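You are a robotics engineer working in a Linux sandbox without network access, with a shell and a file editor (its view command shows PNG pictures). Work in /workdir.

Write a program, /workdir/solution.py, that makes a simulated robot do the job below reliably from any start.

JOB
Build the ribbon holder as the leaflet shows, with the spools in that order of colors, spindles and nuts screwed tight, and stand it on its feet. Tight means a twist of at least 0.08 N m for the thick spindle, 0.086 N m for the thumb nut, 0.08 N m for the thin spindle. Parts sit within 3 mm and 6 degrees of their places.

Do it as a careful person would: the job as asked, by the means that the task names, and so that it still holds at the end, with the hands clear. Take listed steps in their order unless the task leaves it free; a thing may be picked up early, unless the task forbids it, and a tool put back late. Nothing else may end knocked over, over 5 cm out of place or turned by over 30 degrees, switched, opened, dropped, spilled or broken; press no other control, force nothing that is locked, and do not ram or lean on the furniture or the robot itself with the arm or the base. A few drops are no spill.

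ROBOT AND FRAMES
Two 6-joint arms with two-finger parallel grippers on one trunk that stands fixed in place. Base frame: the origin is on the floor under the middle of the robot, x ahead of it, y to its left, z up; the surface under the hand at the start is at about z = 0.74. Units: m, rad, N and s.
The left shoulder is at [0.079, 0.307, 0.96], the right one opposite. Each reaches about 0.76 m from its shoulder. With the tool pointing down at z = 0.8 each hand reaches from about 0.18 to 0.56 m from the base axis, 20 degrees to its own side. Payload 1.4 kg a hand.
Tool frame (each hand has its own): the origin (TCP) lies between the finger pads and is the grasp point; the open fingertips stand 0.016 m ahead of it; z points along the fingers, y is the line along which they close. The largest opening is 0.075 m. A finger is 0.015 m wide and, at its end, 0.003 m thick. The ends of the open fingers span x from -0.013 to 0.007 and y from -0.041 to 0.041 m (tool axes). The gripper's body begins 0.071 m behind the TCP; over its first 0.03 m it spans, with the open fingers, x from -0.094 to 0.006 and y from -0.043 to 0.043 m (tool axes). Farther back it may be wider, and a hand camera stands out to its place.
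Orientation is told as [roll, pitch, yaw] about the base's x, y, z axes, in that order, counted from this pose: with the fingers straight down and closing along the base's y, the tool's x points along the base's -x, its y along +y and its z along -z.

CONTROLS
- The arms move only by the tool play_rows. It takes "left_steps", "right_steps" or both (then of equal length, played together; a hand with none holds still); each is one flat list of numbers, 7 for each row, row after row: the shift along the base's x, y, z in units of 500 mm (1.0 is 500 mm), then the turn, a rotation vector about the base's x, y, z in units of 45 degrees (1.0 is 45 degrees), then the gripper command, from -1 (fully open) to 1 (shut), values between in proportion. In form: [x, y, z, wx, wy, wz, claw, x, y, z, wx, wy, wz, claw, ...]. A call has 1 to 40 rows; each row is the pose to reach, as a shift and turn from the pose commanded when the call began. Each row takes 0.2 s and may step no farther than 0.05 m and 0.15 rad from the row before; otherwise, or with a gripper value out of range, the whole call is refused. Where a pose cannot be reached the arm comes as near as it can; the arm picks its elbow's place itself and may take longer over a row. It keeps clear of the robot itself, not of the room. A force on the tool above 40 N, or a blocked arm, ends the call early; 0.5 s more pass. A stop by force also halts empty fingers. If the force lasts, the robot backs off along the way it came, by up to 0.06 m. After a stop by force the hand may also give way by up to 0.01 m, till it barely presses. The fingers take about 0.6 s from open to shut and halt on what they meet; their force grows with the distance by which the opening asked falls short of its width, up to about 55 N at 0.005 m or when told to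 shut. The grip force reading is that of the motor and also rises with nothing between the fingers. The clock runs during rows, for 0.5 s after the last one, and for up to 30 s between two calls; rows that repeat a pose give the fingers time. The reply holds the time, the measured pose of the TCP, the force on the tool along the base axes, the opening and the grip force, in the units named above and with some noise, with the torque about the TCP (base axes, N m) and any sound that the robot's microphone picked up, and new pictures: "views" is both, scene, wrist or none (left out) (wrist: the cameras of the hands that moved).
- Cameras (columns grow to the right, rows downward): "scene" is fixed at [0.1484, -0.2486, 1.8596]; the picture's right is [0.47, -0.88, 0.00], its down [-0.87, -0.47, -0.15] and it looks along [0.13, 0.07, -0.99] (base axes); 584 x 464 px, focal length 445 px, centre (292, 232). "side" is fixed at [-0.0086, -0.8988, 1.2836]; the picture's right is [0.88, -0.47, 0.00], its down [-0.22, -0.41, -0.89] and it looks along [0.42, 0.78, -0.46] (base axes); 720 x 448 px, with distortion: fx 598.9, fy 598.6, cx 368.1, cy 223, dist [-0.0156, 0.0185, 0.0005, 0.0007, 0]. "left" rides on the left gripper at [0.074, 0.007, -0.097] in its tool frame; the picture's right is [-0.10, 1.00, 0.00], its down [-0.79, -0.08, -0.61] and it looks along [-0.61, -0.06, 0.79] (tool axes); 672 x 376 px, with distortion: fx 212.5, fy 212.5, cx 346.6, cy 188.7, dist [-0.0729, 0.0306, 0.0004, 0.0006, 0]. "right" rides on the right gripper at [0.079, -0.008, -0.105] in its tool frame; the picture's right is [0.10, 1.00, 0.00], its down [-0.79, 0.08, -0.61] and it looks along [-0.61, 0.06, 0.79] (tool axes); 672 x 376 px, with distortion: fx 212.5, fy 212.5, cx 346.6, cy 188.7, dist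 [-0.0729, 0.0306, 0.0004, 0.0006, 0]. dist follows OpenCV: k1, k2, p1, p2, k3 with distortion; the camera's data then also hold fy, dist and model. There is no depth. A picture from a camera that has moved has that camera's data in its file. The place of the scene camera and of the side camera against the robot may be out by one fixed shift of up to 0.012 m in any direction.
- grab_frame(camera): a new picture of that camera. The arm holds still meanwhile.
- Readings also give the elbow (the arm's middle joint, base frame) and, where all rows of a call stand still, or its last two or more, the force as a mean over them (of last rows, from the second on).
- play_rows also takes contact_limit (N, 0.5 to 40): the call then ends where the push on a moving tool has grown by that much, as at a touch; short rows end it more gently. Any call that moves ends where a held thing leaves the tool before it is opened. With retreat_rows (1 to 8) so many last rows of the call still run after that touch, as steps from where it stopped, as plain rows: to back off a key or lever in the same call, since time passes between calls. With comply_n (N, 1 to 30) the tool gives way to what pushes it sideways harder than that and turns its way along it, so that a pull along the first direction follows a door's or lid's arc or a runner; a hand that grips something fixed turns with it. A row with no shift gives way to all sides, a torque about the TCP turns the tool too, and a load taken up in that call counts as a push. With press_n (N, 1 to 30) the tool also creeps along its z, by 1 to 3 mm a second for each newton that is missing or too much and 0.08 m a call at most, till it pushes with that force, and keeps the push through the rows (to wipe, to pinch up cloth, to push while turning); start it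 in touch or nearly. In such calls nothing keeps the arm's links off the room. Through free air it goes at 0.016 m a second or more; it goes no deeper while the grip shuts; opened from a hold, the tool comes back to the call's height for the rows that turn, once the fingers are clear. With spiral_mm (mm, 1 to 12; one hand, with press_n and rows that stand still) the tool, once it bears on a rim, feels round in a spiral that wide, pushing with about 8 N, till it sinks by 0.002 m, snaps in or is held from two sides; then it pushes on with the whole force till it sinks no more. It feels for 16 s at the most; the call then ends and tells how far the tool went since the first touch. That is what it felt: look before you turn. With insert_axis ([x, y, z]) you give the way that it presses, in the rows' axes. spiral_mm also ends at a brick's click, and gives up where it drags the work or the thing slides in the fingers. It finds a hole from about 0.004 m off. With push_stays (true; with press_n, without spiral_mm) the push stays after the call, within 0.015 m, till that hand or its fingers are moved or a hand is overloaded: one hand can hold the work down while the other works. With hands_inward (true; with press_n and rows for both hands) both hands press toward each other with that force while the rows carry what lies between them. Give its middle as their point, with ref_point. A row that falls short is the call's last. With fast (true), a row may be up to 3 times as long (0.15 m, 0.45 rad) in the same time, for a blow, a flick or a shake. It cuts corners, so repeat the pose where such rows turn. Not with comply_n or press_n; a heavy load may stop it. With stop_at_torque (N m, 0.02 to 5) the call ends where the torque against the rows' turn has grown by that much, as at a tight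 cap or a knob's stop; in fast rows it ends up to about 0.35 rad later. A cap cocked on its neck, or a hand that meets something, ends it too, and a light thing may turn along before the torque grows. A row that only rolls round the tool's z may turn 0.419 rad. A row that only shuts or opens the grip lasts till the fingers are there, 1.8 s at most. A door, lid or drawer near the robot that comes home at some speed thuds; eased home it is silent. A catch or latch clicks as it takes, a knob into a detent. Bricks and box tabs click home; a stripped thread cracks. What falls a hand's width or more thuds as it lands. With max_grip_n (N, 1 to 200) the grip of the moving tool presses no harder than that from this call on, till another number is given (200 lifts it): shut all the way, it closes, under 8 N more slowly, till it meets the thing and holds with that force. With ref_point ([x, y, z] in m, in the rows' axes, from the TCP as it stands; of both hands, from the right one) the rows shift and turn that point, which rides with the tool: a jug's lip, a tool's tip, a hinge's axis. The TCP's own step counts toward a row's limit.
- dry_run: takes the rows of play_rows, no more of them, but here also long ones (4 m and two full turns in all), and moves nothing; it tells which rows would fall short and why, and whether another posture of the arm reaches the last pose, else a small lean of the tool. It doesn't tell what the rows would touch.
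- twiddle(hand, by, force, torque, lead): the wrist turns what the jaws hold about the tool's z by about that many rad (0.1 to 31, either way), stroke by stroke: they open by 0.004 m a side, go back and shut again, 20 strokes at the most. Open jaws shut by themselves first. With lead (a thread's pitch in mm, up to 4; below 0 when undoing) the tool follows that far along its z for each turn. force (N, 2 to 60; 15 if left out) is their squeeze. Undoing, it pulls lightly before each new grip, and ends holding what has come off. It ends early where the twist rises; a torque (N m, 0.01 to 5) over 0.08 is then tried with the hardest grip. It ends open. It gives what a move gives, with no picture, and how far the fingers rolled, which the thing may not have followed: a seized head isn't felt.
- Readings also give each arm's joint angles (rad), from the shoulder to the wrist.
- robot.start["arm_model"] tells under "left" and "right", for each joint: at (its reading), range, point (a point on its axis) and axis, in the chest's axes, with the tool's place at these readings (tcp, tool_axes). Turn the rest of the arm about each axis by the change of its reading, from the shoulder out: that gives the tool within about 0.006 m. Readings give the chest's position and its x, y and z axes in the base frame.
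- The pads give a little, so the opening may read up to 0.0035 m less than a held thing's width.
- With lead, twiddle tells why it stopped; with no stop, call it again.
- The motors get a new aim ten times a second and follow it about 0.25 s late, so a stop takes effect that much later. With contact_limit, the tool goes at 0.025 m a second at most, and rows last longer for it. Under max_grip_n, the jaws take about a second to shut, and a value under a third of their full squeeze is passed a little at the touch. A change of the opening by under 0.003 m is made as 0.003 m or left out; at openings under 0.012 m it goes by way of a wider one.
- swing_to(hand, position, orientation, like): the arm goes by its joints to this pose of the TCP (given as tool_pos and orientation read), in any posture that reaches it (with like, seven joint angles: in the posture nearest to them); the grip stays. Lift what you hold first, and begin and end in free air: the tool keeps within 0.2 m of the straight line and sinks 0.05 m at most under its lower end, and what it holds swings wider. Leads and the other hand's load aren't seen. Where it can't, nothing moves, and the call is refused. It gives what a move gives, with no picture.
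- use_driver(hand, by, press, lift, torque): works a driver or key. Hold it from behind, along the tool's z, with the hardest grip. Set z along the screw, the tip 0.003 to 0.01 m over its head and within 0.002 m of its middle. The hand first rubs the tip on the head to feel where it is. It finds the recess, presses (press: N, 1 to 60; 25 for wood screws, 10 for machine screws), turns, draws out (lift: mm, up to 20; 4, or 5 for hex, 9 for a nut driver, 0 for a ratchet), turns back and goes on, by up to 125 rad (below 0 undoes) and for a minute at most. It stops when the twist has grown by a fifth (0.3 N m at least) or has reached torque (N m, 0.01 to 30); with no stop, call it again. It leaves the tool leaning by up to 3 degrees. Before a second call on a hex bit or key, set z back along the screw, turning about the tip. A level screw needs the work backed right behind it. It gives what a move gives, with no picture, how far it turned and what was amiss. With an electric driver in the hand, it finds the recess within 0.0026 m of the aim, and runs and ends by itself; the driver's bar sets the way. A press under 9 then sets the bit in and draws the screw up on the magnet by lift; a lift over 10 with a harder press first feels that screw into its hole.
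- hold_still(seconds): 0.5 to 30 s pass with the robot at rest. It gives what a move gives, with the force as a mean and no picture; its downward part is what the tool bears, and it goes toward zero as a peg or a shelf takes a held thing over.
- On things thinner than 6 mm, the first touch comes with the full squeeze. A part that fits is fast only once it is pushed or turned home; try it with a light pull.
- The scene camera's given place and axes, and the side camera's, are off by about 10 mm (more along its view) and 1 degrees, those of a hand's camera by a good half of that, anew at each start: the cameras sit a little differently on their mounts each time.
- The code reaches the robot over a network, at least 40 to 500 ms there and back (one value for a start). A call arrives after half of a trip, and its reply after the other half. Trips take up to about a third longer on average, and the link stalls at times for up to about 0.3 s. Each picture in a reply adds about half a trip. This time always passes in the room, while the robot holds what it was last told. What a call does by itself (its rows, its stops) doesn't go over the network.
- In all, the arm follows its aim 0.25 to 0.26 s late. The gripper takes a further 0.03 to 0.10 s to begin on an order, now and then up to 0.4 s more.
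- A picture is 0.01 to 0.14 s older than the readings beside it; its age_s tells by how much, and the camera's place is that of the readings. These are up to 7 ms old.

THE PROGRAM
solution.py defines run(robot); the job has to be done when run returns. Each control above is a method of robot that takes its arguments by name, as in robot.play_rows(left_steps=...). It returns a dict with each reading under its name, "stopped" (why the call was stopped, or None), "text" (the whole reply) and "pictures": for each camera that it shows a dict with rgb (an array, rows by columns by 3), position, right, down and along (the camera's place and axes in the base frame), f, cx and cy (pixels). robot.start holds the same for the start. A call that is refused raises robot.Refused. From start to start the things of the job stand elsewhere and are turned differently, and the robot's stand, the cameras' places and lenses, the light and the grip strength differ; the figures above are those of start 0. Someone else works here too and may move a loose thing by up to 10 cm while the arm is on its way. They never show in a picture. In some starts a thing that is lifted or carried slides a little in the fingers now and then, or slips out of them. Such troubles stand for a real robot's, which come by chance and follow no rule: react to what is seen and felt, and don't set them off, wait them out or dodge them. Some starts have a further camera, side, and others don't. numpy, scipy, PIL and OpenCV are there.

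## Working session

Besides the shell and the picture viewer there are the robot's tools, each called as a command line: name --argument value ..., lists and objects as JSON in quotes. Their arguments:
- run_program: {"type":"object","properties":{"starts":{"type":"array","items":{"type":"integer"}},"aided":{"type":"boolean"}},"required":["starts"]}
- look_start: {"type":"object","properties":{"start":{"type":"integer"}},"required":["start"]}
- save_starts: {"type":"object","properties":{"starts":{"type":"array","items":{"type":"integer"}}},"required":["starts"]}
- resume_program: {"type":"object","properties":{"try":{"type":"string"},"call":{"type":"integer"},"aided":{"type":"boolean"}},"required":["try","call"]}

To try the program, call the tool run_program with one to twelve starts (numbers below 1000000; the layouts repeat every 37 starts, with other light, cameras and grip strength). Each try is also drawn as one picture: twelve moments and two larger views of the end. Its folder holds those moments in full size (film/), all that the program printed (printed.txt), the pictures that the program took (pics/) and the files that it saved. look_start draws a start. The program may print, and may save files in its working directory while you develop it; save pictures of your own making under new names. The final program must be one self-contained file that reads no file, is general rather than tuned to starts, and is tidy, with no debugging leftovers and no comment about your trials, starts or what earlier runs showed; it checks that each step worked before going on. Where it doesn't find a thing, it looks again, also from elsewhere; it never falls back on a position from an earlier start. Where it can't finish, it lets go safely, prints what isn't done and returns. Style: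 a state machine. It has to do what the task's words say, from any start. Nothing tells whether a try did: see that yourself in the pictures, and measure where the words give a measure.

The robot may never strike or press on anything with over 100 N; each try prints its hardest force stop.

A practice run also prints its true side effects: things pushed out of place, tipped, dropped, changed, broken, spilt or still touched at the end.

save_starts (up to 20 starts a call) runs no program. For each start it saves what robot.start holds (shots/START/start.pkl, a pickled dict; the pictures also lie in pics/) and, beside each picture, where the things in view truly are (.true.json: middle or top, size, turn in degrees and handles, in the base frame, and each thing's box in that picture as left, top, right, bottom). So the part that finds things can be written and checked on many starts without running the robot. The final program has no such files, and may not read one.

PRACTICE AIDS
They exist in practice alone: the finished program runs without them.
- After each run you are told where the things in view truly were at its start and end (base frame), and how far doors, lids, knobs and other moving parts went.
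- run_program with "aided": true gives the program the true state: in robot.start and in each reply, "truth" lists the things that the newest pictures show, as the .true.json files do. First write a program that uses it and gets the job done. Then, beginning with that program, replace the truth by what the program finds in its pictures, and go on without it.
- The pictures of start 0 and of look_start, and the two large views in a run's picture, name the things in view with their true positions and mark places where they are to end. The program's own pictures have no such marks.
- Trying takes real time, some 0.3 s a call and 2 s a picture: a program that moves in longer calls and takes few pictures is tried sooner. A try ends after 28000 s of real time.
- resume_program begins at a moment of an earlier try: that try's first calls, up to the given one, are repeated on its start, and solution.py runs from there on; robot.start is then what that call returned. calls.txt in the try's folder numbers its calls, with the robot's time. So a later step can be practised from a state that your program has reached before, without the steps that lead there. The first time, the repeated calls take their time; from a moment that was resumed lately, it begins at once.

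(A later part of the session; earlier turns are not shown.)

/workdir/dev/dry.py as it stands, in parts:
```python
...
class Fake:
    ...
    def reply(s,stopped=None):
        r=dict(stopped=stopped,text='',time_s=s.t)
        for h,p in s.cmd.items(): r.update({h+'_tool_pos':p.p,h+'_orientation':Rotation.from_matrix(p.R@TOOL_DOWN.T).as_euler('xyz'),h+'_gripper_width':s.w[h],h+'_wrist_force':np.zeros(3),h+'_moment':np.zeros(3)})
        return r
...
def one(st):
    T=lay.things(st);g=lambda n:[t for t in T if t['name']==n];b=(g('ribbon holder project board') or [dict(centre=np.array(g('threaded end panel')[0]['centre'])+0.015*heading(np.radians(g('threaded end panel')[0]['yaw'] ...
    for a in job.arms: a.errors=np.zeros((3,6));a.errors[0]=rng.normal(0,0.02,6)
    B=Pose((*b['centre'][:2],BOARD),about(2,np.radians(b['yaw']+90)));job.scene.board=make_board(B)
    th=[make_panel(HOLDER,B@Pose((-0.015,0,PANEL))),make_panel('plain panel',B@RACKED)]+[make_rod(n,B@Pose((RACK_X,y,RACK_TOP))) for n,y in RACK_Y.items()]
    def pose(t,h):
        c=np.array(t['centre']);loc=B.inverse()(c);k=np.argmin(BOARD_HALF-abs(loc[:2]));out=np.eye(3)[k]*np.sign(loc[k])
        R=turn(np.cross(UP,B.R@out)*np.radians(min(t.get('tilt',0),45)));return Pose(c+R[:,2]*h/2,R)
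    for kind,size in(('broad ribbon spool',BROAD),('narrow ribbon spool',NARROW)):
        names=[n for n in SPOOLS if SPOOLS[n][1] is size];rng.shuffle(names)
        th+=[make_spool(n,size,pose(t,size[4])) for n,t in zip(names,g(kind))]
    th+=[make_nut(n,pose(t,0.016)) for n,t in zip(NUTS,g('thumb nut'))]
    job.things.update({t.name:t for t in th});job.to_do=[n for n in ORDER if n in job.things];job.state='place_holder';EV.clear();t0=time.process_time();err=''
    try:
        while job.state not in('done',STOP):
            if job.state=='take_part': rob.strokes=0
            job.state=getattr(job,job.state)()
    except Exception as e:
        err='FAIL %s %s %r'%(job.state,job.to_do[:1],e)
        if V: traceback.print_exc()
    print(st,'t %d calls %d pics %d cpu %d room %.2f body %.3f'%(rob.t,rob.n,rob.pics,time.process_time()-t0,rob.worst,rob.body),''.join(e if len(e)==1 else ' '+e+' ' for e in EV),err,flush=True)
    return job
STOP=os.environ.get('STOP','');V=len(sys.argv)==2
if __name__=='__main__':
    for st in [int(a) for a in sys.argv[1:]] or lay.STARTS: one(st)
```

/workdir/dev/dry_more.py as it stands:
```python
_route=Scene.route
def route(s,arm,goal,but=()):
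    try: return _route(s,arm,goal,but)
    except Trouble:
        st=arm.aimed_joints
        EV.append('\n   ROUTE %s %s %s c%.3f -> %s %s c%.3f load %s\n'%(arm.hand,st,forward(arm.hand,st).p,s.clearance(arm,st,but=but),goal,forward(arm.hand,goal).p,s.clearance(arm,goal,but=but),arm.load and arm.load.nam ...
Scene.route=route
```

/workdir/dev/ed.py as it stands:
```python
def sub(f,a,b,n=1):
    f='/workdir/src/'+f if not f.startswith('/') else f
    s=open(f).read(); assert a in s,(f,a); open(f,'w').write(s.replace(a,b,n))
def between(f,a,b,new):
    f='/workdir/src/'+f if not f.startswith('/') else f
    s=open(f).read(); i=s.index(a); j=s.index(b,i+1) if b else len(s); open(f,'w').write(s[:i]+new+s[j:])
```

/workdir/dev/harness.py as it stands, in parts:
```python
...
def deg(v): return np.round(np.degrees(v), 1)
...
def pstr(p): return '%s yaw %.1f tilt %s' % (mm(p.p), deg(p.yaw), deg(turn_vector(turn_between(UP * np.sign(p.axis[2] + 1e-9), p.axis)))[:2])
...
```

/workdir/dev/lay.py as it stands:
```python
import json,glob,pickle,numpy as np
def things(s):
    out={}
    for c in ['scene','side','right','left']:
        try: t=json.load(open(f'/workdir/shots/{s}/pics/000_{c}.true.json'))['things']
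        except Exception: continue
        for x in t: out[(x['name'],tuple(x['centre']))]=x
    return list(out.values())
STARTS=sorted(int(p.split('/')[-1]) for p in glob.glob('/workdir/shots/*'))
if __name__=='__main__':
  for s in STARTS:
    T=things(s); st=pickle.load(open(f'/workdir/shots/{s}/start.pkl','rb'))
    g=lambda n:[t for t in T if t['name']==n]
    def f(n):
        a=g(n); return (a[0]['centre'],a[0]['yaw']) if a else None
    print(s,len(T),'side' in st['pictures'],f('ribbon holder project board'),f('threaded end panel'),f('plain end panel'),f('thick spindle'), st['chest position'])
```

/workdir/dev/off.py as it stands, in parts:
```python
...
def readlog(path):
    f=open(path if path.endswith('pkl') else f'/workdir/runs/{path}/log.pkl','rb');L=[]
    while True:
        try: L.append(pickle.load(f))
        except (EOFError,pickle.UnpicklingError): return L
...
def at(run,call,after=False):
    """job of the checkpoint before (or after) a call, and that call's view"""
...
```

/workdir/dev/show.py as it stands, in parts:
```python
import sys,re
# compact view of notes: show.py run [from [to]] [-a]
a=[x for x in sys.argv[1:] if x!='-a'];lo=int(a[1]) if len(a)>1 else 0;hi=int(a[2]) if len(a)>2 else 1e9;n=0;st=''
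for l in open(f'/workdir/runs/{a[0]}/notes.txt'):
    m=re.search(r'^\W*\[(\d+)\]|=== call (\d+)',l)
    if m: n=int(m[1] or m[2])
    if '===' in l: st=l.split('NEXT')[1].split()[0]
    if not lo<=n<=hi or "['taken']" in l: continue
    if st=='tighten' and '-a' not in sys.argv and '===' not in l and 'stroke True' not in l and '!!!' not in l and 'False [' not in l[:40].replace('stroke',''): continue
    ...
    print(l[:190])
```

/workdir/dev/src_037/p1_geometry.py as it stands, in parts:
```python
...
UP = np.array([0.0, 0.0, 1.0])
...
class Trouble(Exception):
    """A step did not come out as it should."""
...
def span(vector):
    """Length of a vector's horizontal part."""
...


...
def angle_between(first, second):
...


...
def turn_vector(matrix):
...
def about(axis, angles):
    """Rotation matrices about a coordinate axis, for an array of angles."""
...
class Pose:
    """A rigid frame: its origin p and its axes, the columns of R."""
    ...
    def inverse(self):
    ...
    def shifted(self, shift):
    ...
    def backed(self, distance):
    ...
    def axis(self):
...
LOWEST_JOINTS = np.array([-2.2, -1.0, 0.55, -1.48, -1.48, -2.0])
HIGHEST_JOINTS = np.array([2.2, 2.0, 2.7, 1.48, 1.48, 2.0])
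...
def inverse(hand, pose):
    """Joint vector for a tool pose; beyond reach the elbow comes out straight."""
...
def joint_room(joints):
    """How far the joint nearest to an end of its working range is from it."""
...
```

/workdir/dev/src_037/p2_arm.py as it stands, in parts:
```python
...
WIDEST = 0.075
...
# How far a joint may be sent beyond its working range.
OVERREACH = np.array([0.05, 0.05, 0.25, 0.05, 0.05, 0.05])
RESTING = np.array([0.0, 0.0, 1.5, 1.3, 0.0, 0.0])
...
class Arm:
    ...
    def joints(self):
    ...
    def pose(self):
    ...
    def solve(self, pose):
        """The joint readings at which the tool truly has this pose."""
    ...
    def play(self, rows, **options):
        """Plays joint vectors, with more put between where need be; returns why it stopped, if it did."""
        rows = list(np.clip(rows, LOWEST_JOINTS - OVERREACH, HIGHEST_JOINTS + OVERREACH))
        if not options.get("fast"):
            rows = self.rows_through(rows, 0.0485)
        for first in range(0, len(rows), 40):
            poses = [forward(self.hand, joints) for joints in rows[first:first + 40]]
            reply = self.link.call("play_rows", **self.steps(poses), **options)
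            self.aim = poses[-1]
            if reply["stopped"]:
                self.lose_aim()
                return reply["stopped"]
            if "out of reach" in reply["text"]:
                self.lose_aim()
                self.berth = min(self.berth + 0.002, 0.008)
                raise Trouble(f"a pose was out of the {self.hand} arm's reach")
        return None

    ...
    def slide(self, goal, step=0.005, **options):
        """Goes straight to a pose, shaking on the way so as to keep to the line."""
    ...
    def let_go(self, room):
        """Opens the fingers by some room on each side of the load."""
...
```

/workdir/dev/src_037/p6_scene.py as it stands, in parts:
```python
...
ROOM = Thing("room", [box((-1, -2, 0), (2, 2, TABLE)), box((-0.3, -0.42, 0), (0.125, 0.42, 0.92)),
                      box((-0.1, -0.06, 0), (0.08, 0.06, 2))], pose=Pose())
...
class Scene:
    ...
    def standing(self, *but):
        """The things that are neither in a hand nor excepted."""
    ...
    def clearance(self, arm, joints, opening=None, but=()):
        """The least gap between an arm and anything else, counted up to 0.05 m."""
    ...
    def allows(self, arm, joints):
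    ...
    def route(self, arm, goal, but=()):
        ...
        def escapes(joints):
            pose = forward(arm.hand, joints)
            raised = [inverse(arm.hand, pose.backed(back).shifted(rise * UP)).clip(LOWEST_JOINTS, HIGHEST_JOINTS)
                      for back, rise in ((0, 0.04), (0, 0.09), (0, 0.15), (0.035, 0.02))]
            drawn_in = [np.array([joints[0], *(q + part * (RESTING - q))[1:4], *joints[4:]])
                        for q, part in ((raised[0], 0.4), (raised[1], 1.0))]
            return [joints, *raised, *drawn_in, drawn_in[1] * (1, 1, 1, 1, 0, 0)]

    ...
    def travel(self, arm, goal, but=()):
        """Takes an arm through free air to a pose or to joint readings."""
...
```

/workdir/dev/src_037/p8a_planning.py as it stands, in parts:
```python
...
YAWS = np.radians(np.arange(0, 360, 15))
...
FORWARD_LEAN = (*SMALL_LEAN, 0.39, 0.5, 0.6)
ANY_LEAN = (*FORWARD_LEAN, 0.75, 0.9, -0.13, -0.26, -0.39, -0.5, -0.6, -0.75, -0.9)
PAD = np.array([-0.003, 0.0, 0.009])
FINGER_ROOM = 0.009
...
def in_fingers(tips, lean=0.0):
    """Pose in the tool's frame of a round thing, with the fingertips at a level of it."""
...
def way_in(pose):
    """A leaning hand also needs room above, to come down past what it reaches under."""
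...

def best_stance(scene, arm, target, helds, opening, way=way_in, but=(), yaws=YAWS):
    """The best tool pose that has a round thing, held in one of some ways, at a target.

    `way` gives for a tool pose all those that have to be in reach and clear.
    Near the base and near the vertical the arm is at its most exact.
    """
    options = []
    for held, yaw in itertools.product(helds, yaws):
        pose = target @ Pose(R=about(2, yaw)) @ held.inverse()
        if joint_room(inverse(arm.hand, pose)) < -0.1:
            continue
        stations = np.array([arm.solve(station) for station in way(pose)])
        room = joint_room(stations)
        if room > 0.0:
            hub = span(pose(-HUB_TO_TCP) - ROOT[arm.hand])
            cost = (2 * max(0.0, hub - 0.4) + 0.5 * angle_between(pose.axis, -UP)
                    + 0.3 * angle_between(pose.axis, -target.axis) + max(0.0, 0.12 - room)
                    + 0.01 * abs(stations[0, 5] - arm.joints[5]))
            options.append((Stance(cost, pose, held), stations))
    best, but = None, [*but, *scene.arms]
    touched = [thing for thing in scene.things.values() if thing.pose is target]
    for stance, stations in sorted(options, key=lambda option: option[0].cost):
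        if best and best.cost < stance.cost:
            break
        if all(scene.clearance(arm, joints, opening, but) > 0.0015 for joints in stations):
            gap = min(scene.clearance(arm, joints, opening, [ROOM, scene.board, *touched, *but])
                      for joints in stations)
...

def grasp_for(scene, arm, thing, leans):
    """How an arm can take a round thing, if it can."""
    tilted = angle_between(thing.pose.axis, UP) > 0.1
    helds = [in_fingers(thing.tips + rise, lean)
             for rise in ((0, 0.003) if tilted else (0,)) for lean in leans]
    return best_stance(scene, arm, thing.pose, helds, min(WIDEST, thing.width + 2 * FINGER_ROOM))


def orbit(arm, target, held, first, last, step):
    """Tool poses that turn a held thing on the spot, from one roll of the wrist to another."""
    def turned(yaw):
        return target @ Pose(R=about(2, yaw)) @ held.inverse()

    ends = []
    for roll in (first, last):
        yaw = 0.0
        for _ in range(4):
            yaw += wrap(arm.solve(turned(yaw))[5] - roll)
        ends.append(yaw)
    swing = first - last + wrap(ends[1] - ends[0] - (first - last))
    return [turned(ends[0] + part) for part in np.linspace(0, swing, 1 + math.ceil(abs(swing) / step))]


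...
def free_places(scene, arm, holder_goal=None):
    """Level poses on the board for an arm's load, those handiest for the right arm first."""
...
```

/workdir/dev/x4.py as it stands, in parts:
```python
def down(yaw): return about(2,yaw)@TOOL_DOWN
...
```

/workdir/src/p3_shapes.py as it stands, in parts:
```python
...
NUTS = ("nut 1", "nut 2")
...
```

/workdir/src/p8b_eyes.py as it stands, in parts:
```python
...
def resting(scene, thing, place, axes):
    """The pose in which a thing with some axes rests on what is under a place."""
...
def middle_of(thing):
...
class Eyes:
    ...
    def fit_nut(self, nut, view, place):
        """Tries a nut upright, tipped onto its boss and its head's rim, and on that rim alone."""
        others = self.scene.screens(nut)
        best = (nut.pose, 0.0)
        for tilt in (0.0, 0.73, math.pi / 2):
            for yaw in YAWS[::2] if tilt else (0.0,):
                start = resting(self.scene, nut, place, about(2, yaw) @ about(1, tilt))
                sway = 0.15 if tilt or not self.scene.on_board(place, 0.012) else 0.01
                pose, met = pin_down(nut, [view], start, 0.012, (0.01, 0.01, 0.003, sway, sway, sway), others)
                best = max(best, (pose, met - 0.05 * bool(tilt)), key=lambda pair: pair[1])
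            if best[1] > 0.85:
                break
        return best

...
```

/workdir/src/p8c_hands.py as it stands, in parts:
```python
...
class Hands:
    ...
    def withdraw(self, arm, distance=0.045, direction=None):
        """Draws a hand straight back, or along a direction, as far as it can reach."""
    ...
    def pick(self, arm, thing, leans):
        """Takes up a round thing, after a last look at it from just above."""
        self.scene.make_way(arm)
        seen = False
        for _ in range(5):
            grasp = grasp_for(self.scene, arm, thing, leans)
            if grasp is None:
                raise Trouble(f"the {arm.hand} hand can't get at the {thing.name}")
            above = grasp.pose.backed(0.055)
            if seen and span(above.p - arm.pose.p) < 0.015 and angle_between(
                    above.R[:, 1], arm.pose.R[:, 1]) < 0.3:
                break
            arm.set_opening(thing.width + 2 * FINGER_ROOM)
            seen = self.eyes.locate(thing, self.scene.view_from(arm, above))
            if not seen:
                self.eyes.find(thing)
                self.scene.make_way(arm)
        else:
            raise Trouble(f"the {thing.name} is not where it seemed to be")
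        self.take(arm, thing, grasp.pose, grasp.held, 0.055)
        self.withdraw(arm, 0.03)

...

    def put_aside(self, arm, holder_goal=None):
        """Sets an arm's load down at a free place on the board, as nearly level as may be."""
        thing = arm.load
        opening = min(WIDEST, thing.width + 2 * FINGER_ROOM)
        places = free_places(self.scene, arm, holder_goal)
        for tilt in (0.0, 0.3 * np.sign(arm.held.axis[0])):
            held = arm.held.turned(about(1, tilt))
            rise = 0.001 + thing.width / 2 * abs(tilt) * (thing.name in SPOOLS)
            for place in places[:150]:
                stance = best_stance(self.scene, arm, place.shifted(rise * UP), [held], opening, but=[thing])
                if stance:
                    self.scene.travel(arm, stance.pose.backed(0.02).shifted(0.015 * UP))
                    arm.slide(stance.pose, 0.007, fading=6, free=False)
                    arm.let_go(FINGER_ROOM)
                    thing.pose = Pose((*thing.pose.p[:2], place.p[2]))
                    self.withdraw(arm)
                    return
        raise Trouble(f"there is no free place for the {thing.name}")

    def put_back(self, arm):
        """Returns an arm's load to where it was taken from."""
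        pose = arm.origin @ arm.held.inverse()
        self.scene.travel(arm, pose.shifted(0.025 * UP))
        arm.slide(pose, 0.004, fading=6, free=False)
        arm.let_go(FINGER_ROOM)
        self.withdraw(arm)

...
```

```bash
cd /workdir/dev; cat > e1.py <<'EOF'
from ed import *
sub('p2_arm.py','OVERREACH = np.array([0.05, 0.05, 0.25, 0.05, 0.05, 0.05])','OVERREACH = np.array([0.05, 0.05, 0.25, 0.02, 0.02, 0.05])')
sub('p2_arm.py','''                self.berth = min(self.berth + 0.002, 0.008)
''','''                if "at its end" not in reply["text"]:
                    self.berth = min(self.berth + 0.002, 0.008)
''')
sub('p6_scene.py','''            raised = [inverse(arm.hand, pose.backed(back).shifted(rise * UP)).clip(LOWEST_JOINTS, HIGHEST_JOINTS)
                      for back, rise in ((0, 0.04), (0, 0.09), (0, 0.15), (0.035, 0.02))]
''','''            raised = np.clip([inverse(arm.hand, pose.backed(back).shifted(rise * UP))
                              for back, rise in ((0, 0.04), (0, 0.09), (0, 0.15), (0.035, 0.02))],
                             LOWEST_JOINTS + 0.05, HIGHEST_JOINTS - 0.05)
''')
sub('p8a_planning.py','''            cost = (2 * max(0.0, hub - 0.4) + 0.5''','''            cost = (np.interp(hub, (0.4, 0.47, 0.57), (0, 0.14, 1.0)) + 0.5''')
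sub('p8c_hands.py','''        seen = False
        for _ in range(5):
            grasp = grasp_for(self.scene, arm, thing, leans)
            if grasp is None:
                raise Trouble(f"the {arm.hand} hand can't get at the {thing.name}")
            above = grasp.pose.backed(0.055)
''','''        seen = False
        for _ in range(5):
            grasp = grasp_for(self.scene, arm, thing, leans, steady=seen)
            if grasp is None:
                raise Trouble(f"the {arm.hand} hand can't get at the {thing.name}")
            above = grasp.pose.backed(0.055)
''')
sub('p8a_planning.py','''def best_stance(scene, arm, target, helds, opening, way=way_in, but=(), yaws=YAWS):''','''def best_stance(scene, arm, target, helds, opening, way=way_in, but=(), yaws=YAWS, steady=False):''')
sub('p8a_planning.py','''    Near the base and near the vertical the arm is at its most exact.
''','''    Near the base and near the vertical the arm is at its most exact. A
    `steady` hand rather stays turned as it is.
''')
sub('p8a_planning.py','''                    + 0.01 * abs(stations[0, 5] - arm.joints[5]))
''','''                    + (1.0 if steady else 0.01) * np.linalg.norm(turn_vector(pose.R @ present.R.T)))
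''')
sub('p8a_planning.py','''    options = []
    for held, yaw in itertools.product(helds, yaws):''','''    options, present = [], arm.pose
    for held, yaw in itertools.product(helds, yaws):''')
sub('p8a_planning.py','def grasp_for(scene, arm, thing, leans):','def grasp_for(scene, arm, thing, leans, steady=False):')
sub('p8a_planning.py','''    return best_stance(scene, arm, thing.pose, helds, min(WIDEST, thing.width + 2 * FINGER_ROOM))''','''    opening = min(WIDEST, thing.width + 2 * FINGER_ROOM)
    return best_stance(scene, arm, thing.pose, helds, opening, steady=steady)''')
EOF
python3 e1.py; python3 show.py 037_start7 | grep -v "^===" | cut -c1-140| sed -n 5,12p; cat > v1.py <<'EOF'
from off import *
job,v=at('037_start7',149);t=job.things['blue'];print(pstr(t.pose));a=job.left;sc=job.scene;print(a.errors[0])
R=[]
for lean in ANY_LEAN:
  for yaw in YAWS:
    held=in_fingers(t.tips+0.003,lean);pose=t.pose@Pose(R=about(2,yaw))@held.inverse();st=np.array([a.solve(p) for p in way_in(pose)])
    if joint_room(st)>0: R.append((min(sc.clearance(a,j,0.068,sc.arms) for j in st),lean,deg(yaw),[round(sc.clearance(a,j,0.068,sc.arms),3) for j in st],st[0].round(2)))
for r in sorted(R,key=lambda r:-r[0])[:5]: print(r[1:])
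L=off._LOGS if 0 else readlog('037_start7')
print([l[2]['text'][:200] for l in L[-40:] if l[0]=='dry_run'][:2])
EOF
python3 v1.py
```

```text
 [76] locate r H True [373.6 36.9 761.5] yaw 0.3 tilt [0.4 -0.5] 0.68/614 0.53/8001 0.99/149 TRUE [379 34 755] y-90.0 t0 
 [85] dragged H [343.6 -83.1 761. ] yaw 0.3 tilt [0. 0.] guess [346.1 -83. 761.5] yaw 0.3 tilt [0.4 -0.5] 
 [88] locate r H True [353.8 -49.1 760.5] yaw 4.4 tilt [0.4 -0.6] 0.14/148 0.47/146 0.93/146 TRUE [359 -51 755] y-86.0 t0 
 [96] dragged H [338.8 -79.1 761. ] yaw 4.4 tilt [0. 0.] guess [344.4 -77.9 760.5] yaw 4.4 tilt [0.4 -0.6] 
 [99] locate r H True [347. -63.7 760.8] yaw 4.6 tilt [0.3 -0.7] 0.57/150 0.94/148 TRUE [352 -65 755] y-86.0 t0 
 [106] locate l blue True [185.7 383.5 766.7] yaw -0.2 tilt [0.1 -20.2] TRUE [195 378 756] y37.0 t16 
!!! [106] TROUBLE gather ['thick'] neither hand can get at the blue 
 [110] locate l blue True [185.7 383.3 766.9] yaw -0.2 tilt [0.4 -19.6] TRUE [195 378 756] y37.0 t16 
[185.4 383.  767.1] yaw -0.1 tilt [ -0.1 -20. ]
[ 0.0018 -0.0116  0.0139  0.0191 -0.0081  0.0458]
(-0.9, np.float64(0.0), [-0.0, 0.012, 0.022, 0.02], array([ 0.32,  0.62,  2.21,  0.82, -0.16,  0.23]))
(-0.75, np.float64(0.0), [-0.002, 0.01, 0.015, 0.013], array([ 0.34,  0.47,  2.34,  0.69, -0.13,  0.27]))
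(-0.75, np.float64(15.0), [-0.004, 0.002, 0.006, 0.003], array([ 0.49,  0.52,  2.28,  0.74, -0.01,  0.22]))
(-0.75, np.float64(345.0), [-0.005, 0.002, 0.006, 0.003], array([ 0.19,  0.44,  2.42,  0.61, -0.24,  0.33]))
(-0.9, np.float64(15.0), [-0.005, 0.005, 0.014, 0.01], array([ 0.47,  0.66,  2.15,  0.88, -0.04,  0.19]))
['every row is in reach', 'every row is in reach']
```

```bash
cd /workdir/runs; for f in 02*/notes.txt 03*/notes.txt; do grep -H "left the tool" $f | grep TROUBLE | head -1 | cut -c1-100; done; ls -d 02* 03* | wc -l; cd ../dev; for r in 13 17 32; do python3 show.py 037_start$r | grep -B3 -A5 "TROUBLE place_holder" | grep -v "^===" | cut -c1-150; done
```

```text
033_start38/notes.txt:!!! [529] TROUBLE take_panel ['plain panel'] the right arm was stopped: stoppe
033_start55/notes.txt:!!! [672] TROUBLE take_part ['green'] the left arm was stopped: stopped in row
034_start1/notes.txt:!!! [1139] TROUBLE place_holder [] the holder met something on its way: stopped
034_start2/notes.txt:!!! [500] TROUBLE slip_on ['yellow'] the right arm was stopped: stopped in row 
037_start13/notes.txt:!!! [833] TROUBLE place_holder ['nut 1'] the holder didn't come along: stopped
037_start17/notes.txt:!!! [737] TROUBLE place_holder ['nut 1'] the holder didn't come along: stopped
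037_start32/notes.txt:!!! [498] TROUBLE place_holder ['plain panel'] the right arm was stopped: stop
59
 [825] locate r H True [445.4 76.5 761.5] yaw -88.6 tilt [-0.4 0. ] 0.74/241 0.74/241 TRUE [458 71 755] y179.0 t0 
 [830] grip r H t 1882.4 [401.2 63.6 898.3] yaw -133.6 tilt [10.3 -10.4] roll 2.0 aim-p [0.5 0.7 -0.3] open 4.2 F [0.5 0.2 1. ] Mz 0.03 
 [833] SAYS ['stopped in row 8 (right hand): the held thing left the tool; the commanded pose is now the measured one'] 
!!! [833] TROUBLE place_holder ['nut 1'] the holder didn't come along: stopped in row 8 (right hand): the held thing left the tool; the commanded pose
 [837] locate r H True [419.4 46.5 761.6] yaw -89.2 tilt [-0.8 -0.3] 0.06/271 0.04/254 0.84/147 TRUE [429 43 755] y179.0 t0 
 [842] grip r H t 1913.6 [381.3 38.3 897.8] yaw -29.6 tilt [-1.2 -0.1] roll -96.8 aim-p [0.1 0. -0.8] open 3.9 F [-2.4 -3.2 -0.5] Mz -0.01 
 [848] let go t 1926.9 [303.5 -42.7 898.6] yaw -63.3 tilt [0.2 0.7] roll -62.6 aim-p [4.4 -3. -3.4] open 29.9 F [0.4 0.2 0.1] Mz 0.02 
 [727] locate r H True [343.2 144.5 761.7] yaw -74.1 tilt [-0.4 0.7] 0.81/206 TRUE [345 156 755] y-163.0 t0 
 [733] grip r H t 1959.2 [304.4 122.1 896. ] yaw -134.2 tilt [9.9 -9.5] roll 15.2 aim-p [0.2 0.4 1. ] open 4.4 F [2.6 4.8 2.4] Mz 0.0 
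 [737] SAYS ['stopped in row 7 (right hand): the held thing left the tool; the commanded pose is now the measured one'] 
!!! [737] TROUBLE place_holder ['nut 1'] the holder didn't come along: stopped in row 7 (right hand): the held thing left the tool; the commanded pose
 [741] locate r H True [331.1 120.5 762.7] yaw -76.2 tilt [-0.3 0.4] 0.03/143 0.14/138 0.75/137 TRUE [333 133 755] y-165.0 t0 
 [748] grip r H t 1995.7 [298.4 102.9 897.2] yaw -16.3 tilt [-0.6 0.5] roll -97.4 aim-p [-0.4 -0.2 0.6] open 4.4 F [-0.1 0.8 -0.2] Mz 0.03 
 [754] let go t 2009.8 [244. 5.5 897.7] yaw -50.3 tilt [0.5 0.5] roll -63.1 aim-p [4.1 -1.1 -4.5] open 30.4 F [-1. 1.5 0.1] Mz -0.05 
 [493] locate r nut 2 True [473.6 -137.4 762.5] yaw 0.0 tilt [0. 0.] 0.93/59 TRUE [469 -136 757] y70.0 t0 
 [496] grip r nut 2 t 1337.0 [472. -134.3 765.8] yaw 90.1 tilt [-0.2 0.3] roll 107.3 aim-p [0.7 -0.3 0.9] open 26.5 F [-1.1 0. 0.3] Mz 0.02 
 [498] SAYS ['stopped in row 3 (right hand): the held thing left the tool; the commanded pose is now the measured one'] 
!!! [498] TROUBLE place_holder ['plain panel'] the right arm was stopped: stopped in row 3 (right hand): the held thing left the tool; the commanded p
 [502] locate r H True [371. -226.5 760.6] yaw -1.0 tilt [-0.1 0. ] 0.68/223 0.68/223 TRUE [366 -225 755] y-91.0 t0 
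 [506] grip r H t 1364.1 [376.8 -272.1 885.5] yaw -105.9 tilt [14. -3.6] roll -67.5 aim-p [0.2 0.4 -0.4] open 4.3 F [0.7 -0.1 0.8] Mz 0.05 
 [511] let go t 1379.0 [439.6 -3.9 885.7] yaw 157.8 tilt [-5.7 -12.4] roll 60.2 aim-p [5.4 2.2 -1.8] open 30.5 F [0.3 -0.3 0. ] Mz -0.01 
```

```bash
cd /workdir/dev; cat > e1.py <<'EOF'
from ed import *
sub('p8a_planning.py','''ANY_LEAN = (*FORWARD_LEAN, 0.75, 0.9, -0.13, -0.26, -0.39, -0.5, -0.6, -0.75, -0.9)
''','''ANY_LEAN = (*FORWARD_LEAN, 0.75, 0.9, -0.13, -0.26, -0.39, -0.5, -0.6, -0.75, -0.9, -1.05)
# Leans on a nut that has fallen over, and the tilts at which a nut can lie.
OVERTURNED_LEAN = tuple(side * lean for lean in np.arange(1.2, 2.6, 0.15) for side in (-1, 1))
NUT_TILTS = (0.0, 0.73, math.pi / 2, math.pi)
''')
between('p8a_planning.py','def grasp_for','def orbit','''def grasp_for(scene, arm, thing, leans, steady=False):
    """How an arm can take a round thing, if it can.

    Where any lean will do, the grip may if need be also lie higher, off the
    middle, or with the hand turned far from the thing's axis.
    """
    choices = [(leans, 0, 0)]
    if leans is ANY_LEAN:
        choices += [(leans, 0.003, 0), (leans, 0.003, 0.005), (leans, 0.003, -0.005)]
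        if angle_between(thing.pose.axis, UP) > 0.5:
            choices += [(OVERTURNED_LEAN, 0, aside) for aside in (0, 0.004, -0.004)]
    opening = min(WIDEST, thing.width + 2 * FINGER_ROOM)
    for angles, rise, aside in choices:
        helds = [in_fingers(thing.tips + rise, lean) @ Pose((aside, 0, 0)) for lean in angles]
        stance = best_stance(scene, arm, thing.pose, helds, opening, steady=steady)
        if stance:
            return stance
    return None


''')
sub('p8b_eyes.py','''        """Tries a nut upright, tipped onto its boss and its head's rim, and on that rim alone."""''','''        """Tries a nut upright, tipped onto its boss and its head's rim, on that rim alone, and upside down."""''')
sub('p8b_eyes.py','''        for tilt in (0.0, 0.73, math.pi / 2):
            for yaw in YAWS[::2] if tilt else (0.0,):''','''        for tilt in NUT_TILTS:
            for yaw in YAWS[::2] if tilt % math.pi else (0.0,):''')
between('p8c_hands.py','    def put_aside','    def put_back','''    def put_aside(self, arm, holder_goal=None):
        """Sets an arm's load down at a free place on the board, as nearly level as may be."""
        thing, held = arm.load, arm.held
        opening = min(WIDEST, thing.width + 2 * FINGER_ROOM)
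        places = free_places(self.scene, arm, holder_goal)
        for tilt in np.sign(held.axis[0]) * np.array([0.0, 0.3, *NUT_TILTS[1:3] * (thing.name in NUTS)]):
            for place in places[:150]:
                level = resting(self.scene, thing, place.p, about(1, -tilt)).p[2]
                stance = best_stance(self.scene, arm, Pose((*place.p[:2], level + 0.001)),
                                     [held.turned(held.R @ about(1, tilt) @ held.R.T)], opening, but=[thing])
                if stance:
                    self.scene.travel(arm, stance.pose.backed(0.02).shifted(0.015 * UP))
                    arm.slide(stance.pose, 0.007, fading=6, free=False)
                    arm.let_go(FINGER_ROOM)
                    axes = thing.pose.R if abs(tilt) > 0.5 else np.eye(3)
                    thing.pose = resting(self.scene, thing, middle_of(thing), axes)
                    self.withdraw(arm)
                    return
        raise Trouble(f"there is no free place for the {thing.name}")

''')
sub('p8c_hands.py','held.turned(held.R @ about(1, tilt) @ held.R.T)','held.turned(about(1, tilt))')
sub('/workdir/dev/dry.py','np.radians(min(t.get(\'tilt\',0),45)));return Pose(c+R[:,2]*h/2,R)','np.radians(t.get(\'tilt\',0))*SIGN);return Pose(c+R[:,2]*h/2+(XOFF,0,0),R)')
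sub('/workdir/dev/dry.py',"STOP=os.environ","SIGN=float(os.environ.get('SIGN',1));XOFF=float(os.environ.get('XOFF',0));STOP=os.environ")
sub('/workdir/dev/dry.py',"T=lay.things(st)","T=lay.things(55 if st==18 else st)")
EOF
python3 e1.py; python3 - <<'EOF'
import sys; sys.path.insert(0,'/workdir/dev')
import lay
for s in lay.STARTS:
    for t in lay.things(s):
        if ('nut' in t['name'] or 'spool' in t['name']) and (t['centre'][0]<0.235 or ('nut' in t['name'] and t.get('tilt',0)>5)): print(s,t['name'][:6],t['centre'],t['yaw'],t.get('tilt'),end=' ;; ')
EOF
echo; (for s in 1 -1; do STOP=take_part SIGN=$s XOFF=-0.006 python3 dry.py 24 4; done > /tmp/d1.txt 2>&1 & STOP=take_part XOFF=-0.008 python3 dry.py 7 32 27 55 > /tmp/d2.txt 2>&1; wait); cat /tmp/d1.txt /tmp/d2.txt
```

```text
3 thumb  [0.291, -0.237, 0.751] 126.0 42 ;; 4 thumb  [0.235, -0.16, 0.751] 103.0 41 ;; 7 narrow [0.195, 0.378, 0.756] 37.0 16 ;; 8 thumb  [0.469, -0.379, 0.752] -20.0 43 ;; 19 thumb  [0.406, -0.49, 0.75] 163.0 14 ;; 22 narrow [0.233, 0.226, 0.755] -22.0 13 ;; 24 narrow [0.207, 0.428, 0.759] 18.0 0 ;; 24 narrow [0.211, 0.183, 0.759] 60.0 0 ;; 24 thumb  [0.197, -0.185, 0.754] 92.0 90 ;; 27 broad  [0.202, -0.127, 0.764] -97.0 17 ;; 27 narrow [0.232, 0.075, 0.759] -80.0 0 ;; 32 narrow [0.195, 0.028, 0.756] -94.0 16 ;; 55 narrow [0.205, -0.011, 0.759] -118.0 0 ;; 
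24 t 98 calls 57 pics 5 cpu 15 room 0.05 body 0.006  drag-thr(0.26,-0.03) LL FAIL gather ['thick'] Trouble('neither hand can get at the nut 1')
4 t 72 calls 32 pics 5 cpu 11 room 0.07 body 0.041 R drag-thr(0.36,-0.10)  FAIL gather ['thick'] Trouble('neither hand can get at the nut 2')
24 t 97 calls 57 pics 5 cpu 11 room 0.04 body 0.006  drag-thr(0.26,-0.03) LL FAIL gather ['thick'] Trouble('neither hand can get at the nut 1')
4 t 72 calls 34 pics 5 cpu 10 room 0.07 body 0.039 R drag-thr(0.36,-0.10)  FAIL gather ['thick'] Trouble('neither hand can get at the nut 2')
7 t 56 calls 31 pics 3 cpu 6 room 0.18 body 0.003  drag-thr(0.35,-0.09) L 
32 t 54 calls 29 pics 2 cpu 13 room 0.05 body 0.003 RR 
27 t 81 calls 46 pics 3 cpu 9 room 0.17 body 0.005 RLR 
55 t 82 calls 38 pics 4 cpu 10 room 0.15 body 0.018  drag-thr(0.31,-0.06) RL 
```

```bash
cd /workdir/dev; cat > dbg1.py <<'EOF'
import sys,os; st=int(sys.argv[1]); sys.argv=['x','1','1']; os.environ['STOP']='gather'
exec(open('dry.py').read().split("if __name__")[0])
job=one(st);sc=job.scene;t=min((job.things[n] for n in NUTS),key=lambda t:t.pose.p[0]);print(t.pose.p,t.pose.axis,'board',sc.board.pose.p,[(n,x.pose.p) for n,x in job.things.items() if span(x.pose.p-t.pose.p)<0.13 and x is not t])
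R=[]
for a in job.arms:
 for lean in ANY_LEAN+OVERTURNED_LEAN:
  for yaw in YAWS:
    held=in_fingers(t.tips+0.003,lean);pose=t.pose@Pose(R=about(2,yaw))@held.inverse();st=np.array([a.solve(p) for p in way_in(pose)])
    if joint_room(st)>0:
        c=[round(sc.clearance(a,j,0.046,sc.arms),3) for j in st];R.append((min(c),a.hand,round(lean,2),round(np.degrees(yaw)),c,st,pose.axis))
for r in sorted(R,key=lambda r:-r[0])[:4]:
    a=job.right if r[1]=='right' else job.left;j=r[5][np.argmin(r[4])];c=r[0]
    who=[x.name for x in [ROOM,sc.board,*sc.standing()] if sc.clearance(a,j,0.046,[x,*sc.arms])>c+0.001]
    print(r[1:5],r[6],who,sc.allows(a,r[5][0]),sc.allows(a,r[5][-1]))
EOF
python3 dbg1.py 4 & python3 dbg1.py 24 > /tmp/d2.txt; wait; cat /tmp/d2.txt; grep -h "locate . nut" ../runs/034_start4/notes.txt | head -4 | cut -c1-150
```

```text
4 t 92 calls 38 pics 5 cpu 8 room 0.07 body 0.035 RR drag-thr(0.33,-0.08)  
[ 0.23  -0.16   0.757] [-0.654 -0.046  0.755] board [0.423 0.037 0.749] [('threaded panel', array([ 0.333, -0.084,  0.761])), ('thick', array([ 0.316, -0.231,  0.763]))]
('left', np.float64(-1.2), 15, [-0.001, 0.015, 0.033, 0.047]) [-0.439 -0.209 -0.874] [] True True
('right', np.float64(-1.2), 0, [-0.001, 0.012, 0.012, 0.016]) [-0.467  0.032 -0.883] [] True True
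('right', np.float64(-1.2), 15, [-0.001, 0.015, 0.033, 0.041]) [-0.439 -0.209 -0.874] [] True True
('right', np.float64(-1.35), 0, [-0.002, 0.004, 0.012, 0.016]) [-0.594  0.027 -0.804] [] True True
24 t 37 calls 14 pics 2 cpu 1 room 0.05 body 0.048  drag-thr(0.26,-0.03)  
[ 0.189 -0.185  0.754] [-1.  0.  0.] board [0.399 0.093 0.749] [('thick', array([ 0.274, -0.167,  0.763])), ('thin', array([ 0.274, -0.217,  0.763])), ('rail', array([ 0.274, -0.267,  0.763]))]
('left', np.float64(-2.1), 30, [-0.023, -0.008, -0.008, -0.006]) [-0.505 -0.432 -0.748] [] True True
('left', np.float64(-2.25), 45, [-0.023, -0.023, -0.017, -0.009]) [-0.628 -0.55  -0.55 ] [] True True
('left', np.float64(-2.25), 60, [-0.023, -0.02, -0.008, -0.008]) [-0.628 -0.674 -0.389] [] True True
('right', np.float64(-2.1), 30, [-0.023, -0.008, -0.008, -0.006]) [-0.505 -0.432 -0.748] [] True True
  [649] locate r nut 1 True [296.5 105.2 765.8] yaw 0.0 tilt [0.  0.1] 1.00/42 TRUE [294 103 757] y-17.0 t0
  [758] locate r nut 2 True [ 237.5 -158.3  757. ] yaw 150.1 tilt [-17.6 -36. ] 0.39/18 0.50/18 0.65/17 TRUE [ 235 -161  751] y106.0 t38
  [766] locate r nut 2 True [ 237.2 -158.6  757.2] yaw -180.0 tilt [  0.6 -40.8] 0.56/18 0.44/18 0.72/18 TRUE [ 235 -161  751] y106.0 t38
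  [771] locate r nut 2 True [ 237.3 -158.8  757. ] yaw 180.0 tilt [ -0.5 -40.1] 0.33/42 0.17/18 0.50/18 TRUE [ 235 -161  751] y106.0 t38
```

```bash
cd /workdir; ls; wc -l src/*; ls dev; cat dev/mk.sh
```

```text
__pycache__
dev
pics
runs
shots
solution.py
src
start0
   205 src/p1_geometry.py
   241 src/p2_arm.py
   223 src/p3_shapes.py
   313 src/p4_vision.py
    97 src/p5_calibration.py
   161 src/p6_scene.py
   131 src/p7_survey.py
   197 src/p8a_planning.py
   229 src/p8b_eyes.py
   397 src/p8c_hands.py
   439 src/p9_job.py
  2633 total
a.py
an1.py
an2.py
an3.py
an4.py
an5.py
an6.py
anl.py
ba.py
base0.py
base1.py
bg.py
bh.py
br.py
calls.py
cam.py
conv.py
dbg.py
dbg1.py
dry.py
dry_more.py
dryall.sh
e1.py
e2.py
e3.py
e4.py
e5.py
ed.py
harness.py
kin0.py
lay.py
mk.sh
montage.py
nb.py
off.py
resume.txt
ring0.py
show.py
sink.py
src_037
st1.py
t.py
t2.py
tmp.py
v1.py
x1.py
x2.py
x3.py
x4.py
x5.py
x6.py
y1.py
y2.py
y3.py
y4.py
#!/bin/bash
# usage: mk.sh experiment.py
cd /workdir; cat src/p*.py dev/harness.py dev/$1 > solution.py; python3 -m py_compile solution.py && echo built
```

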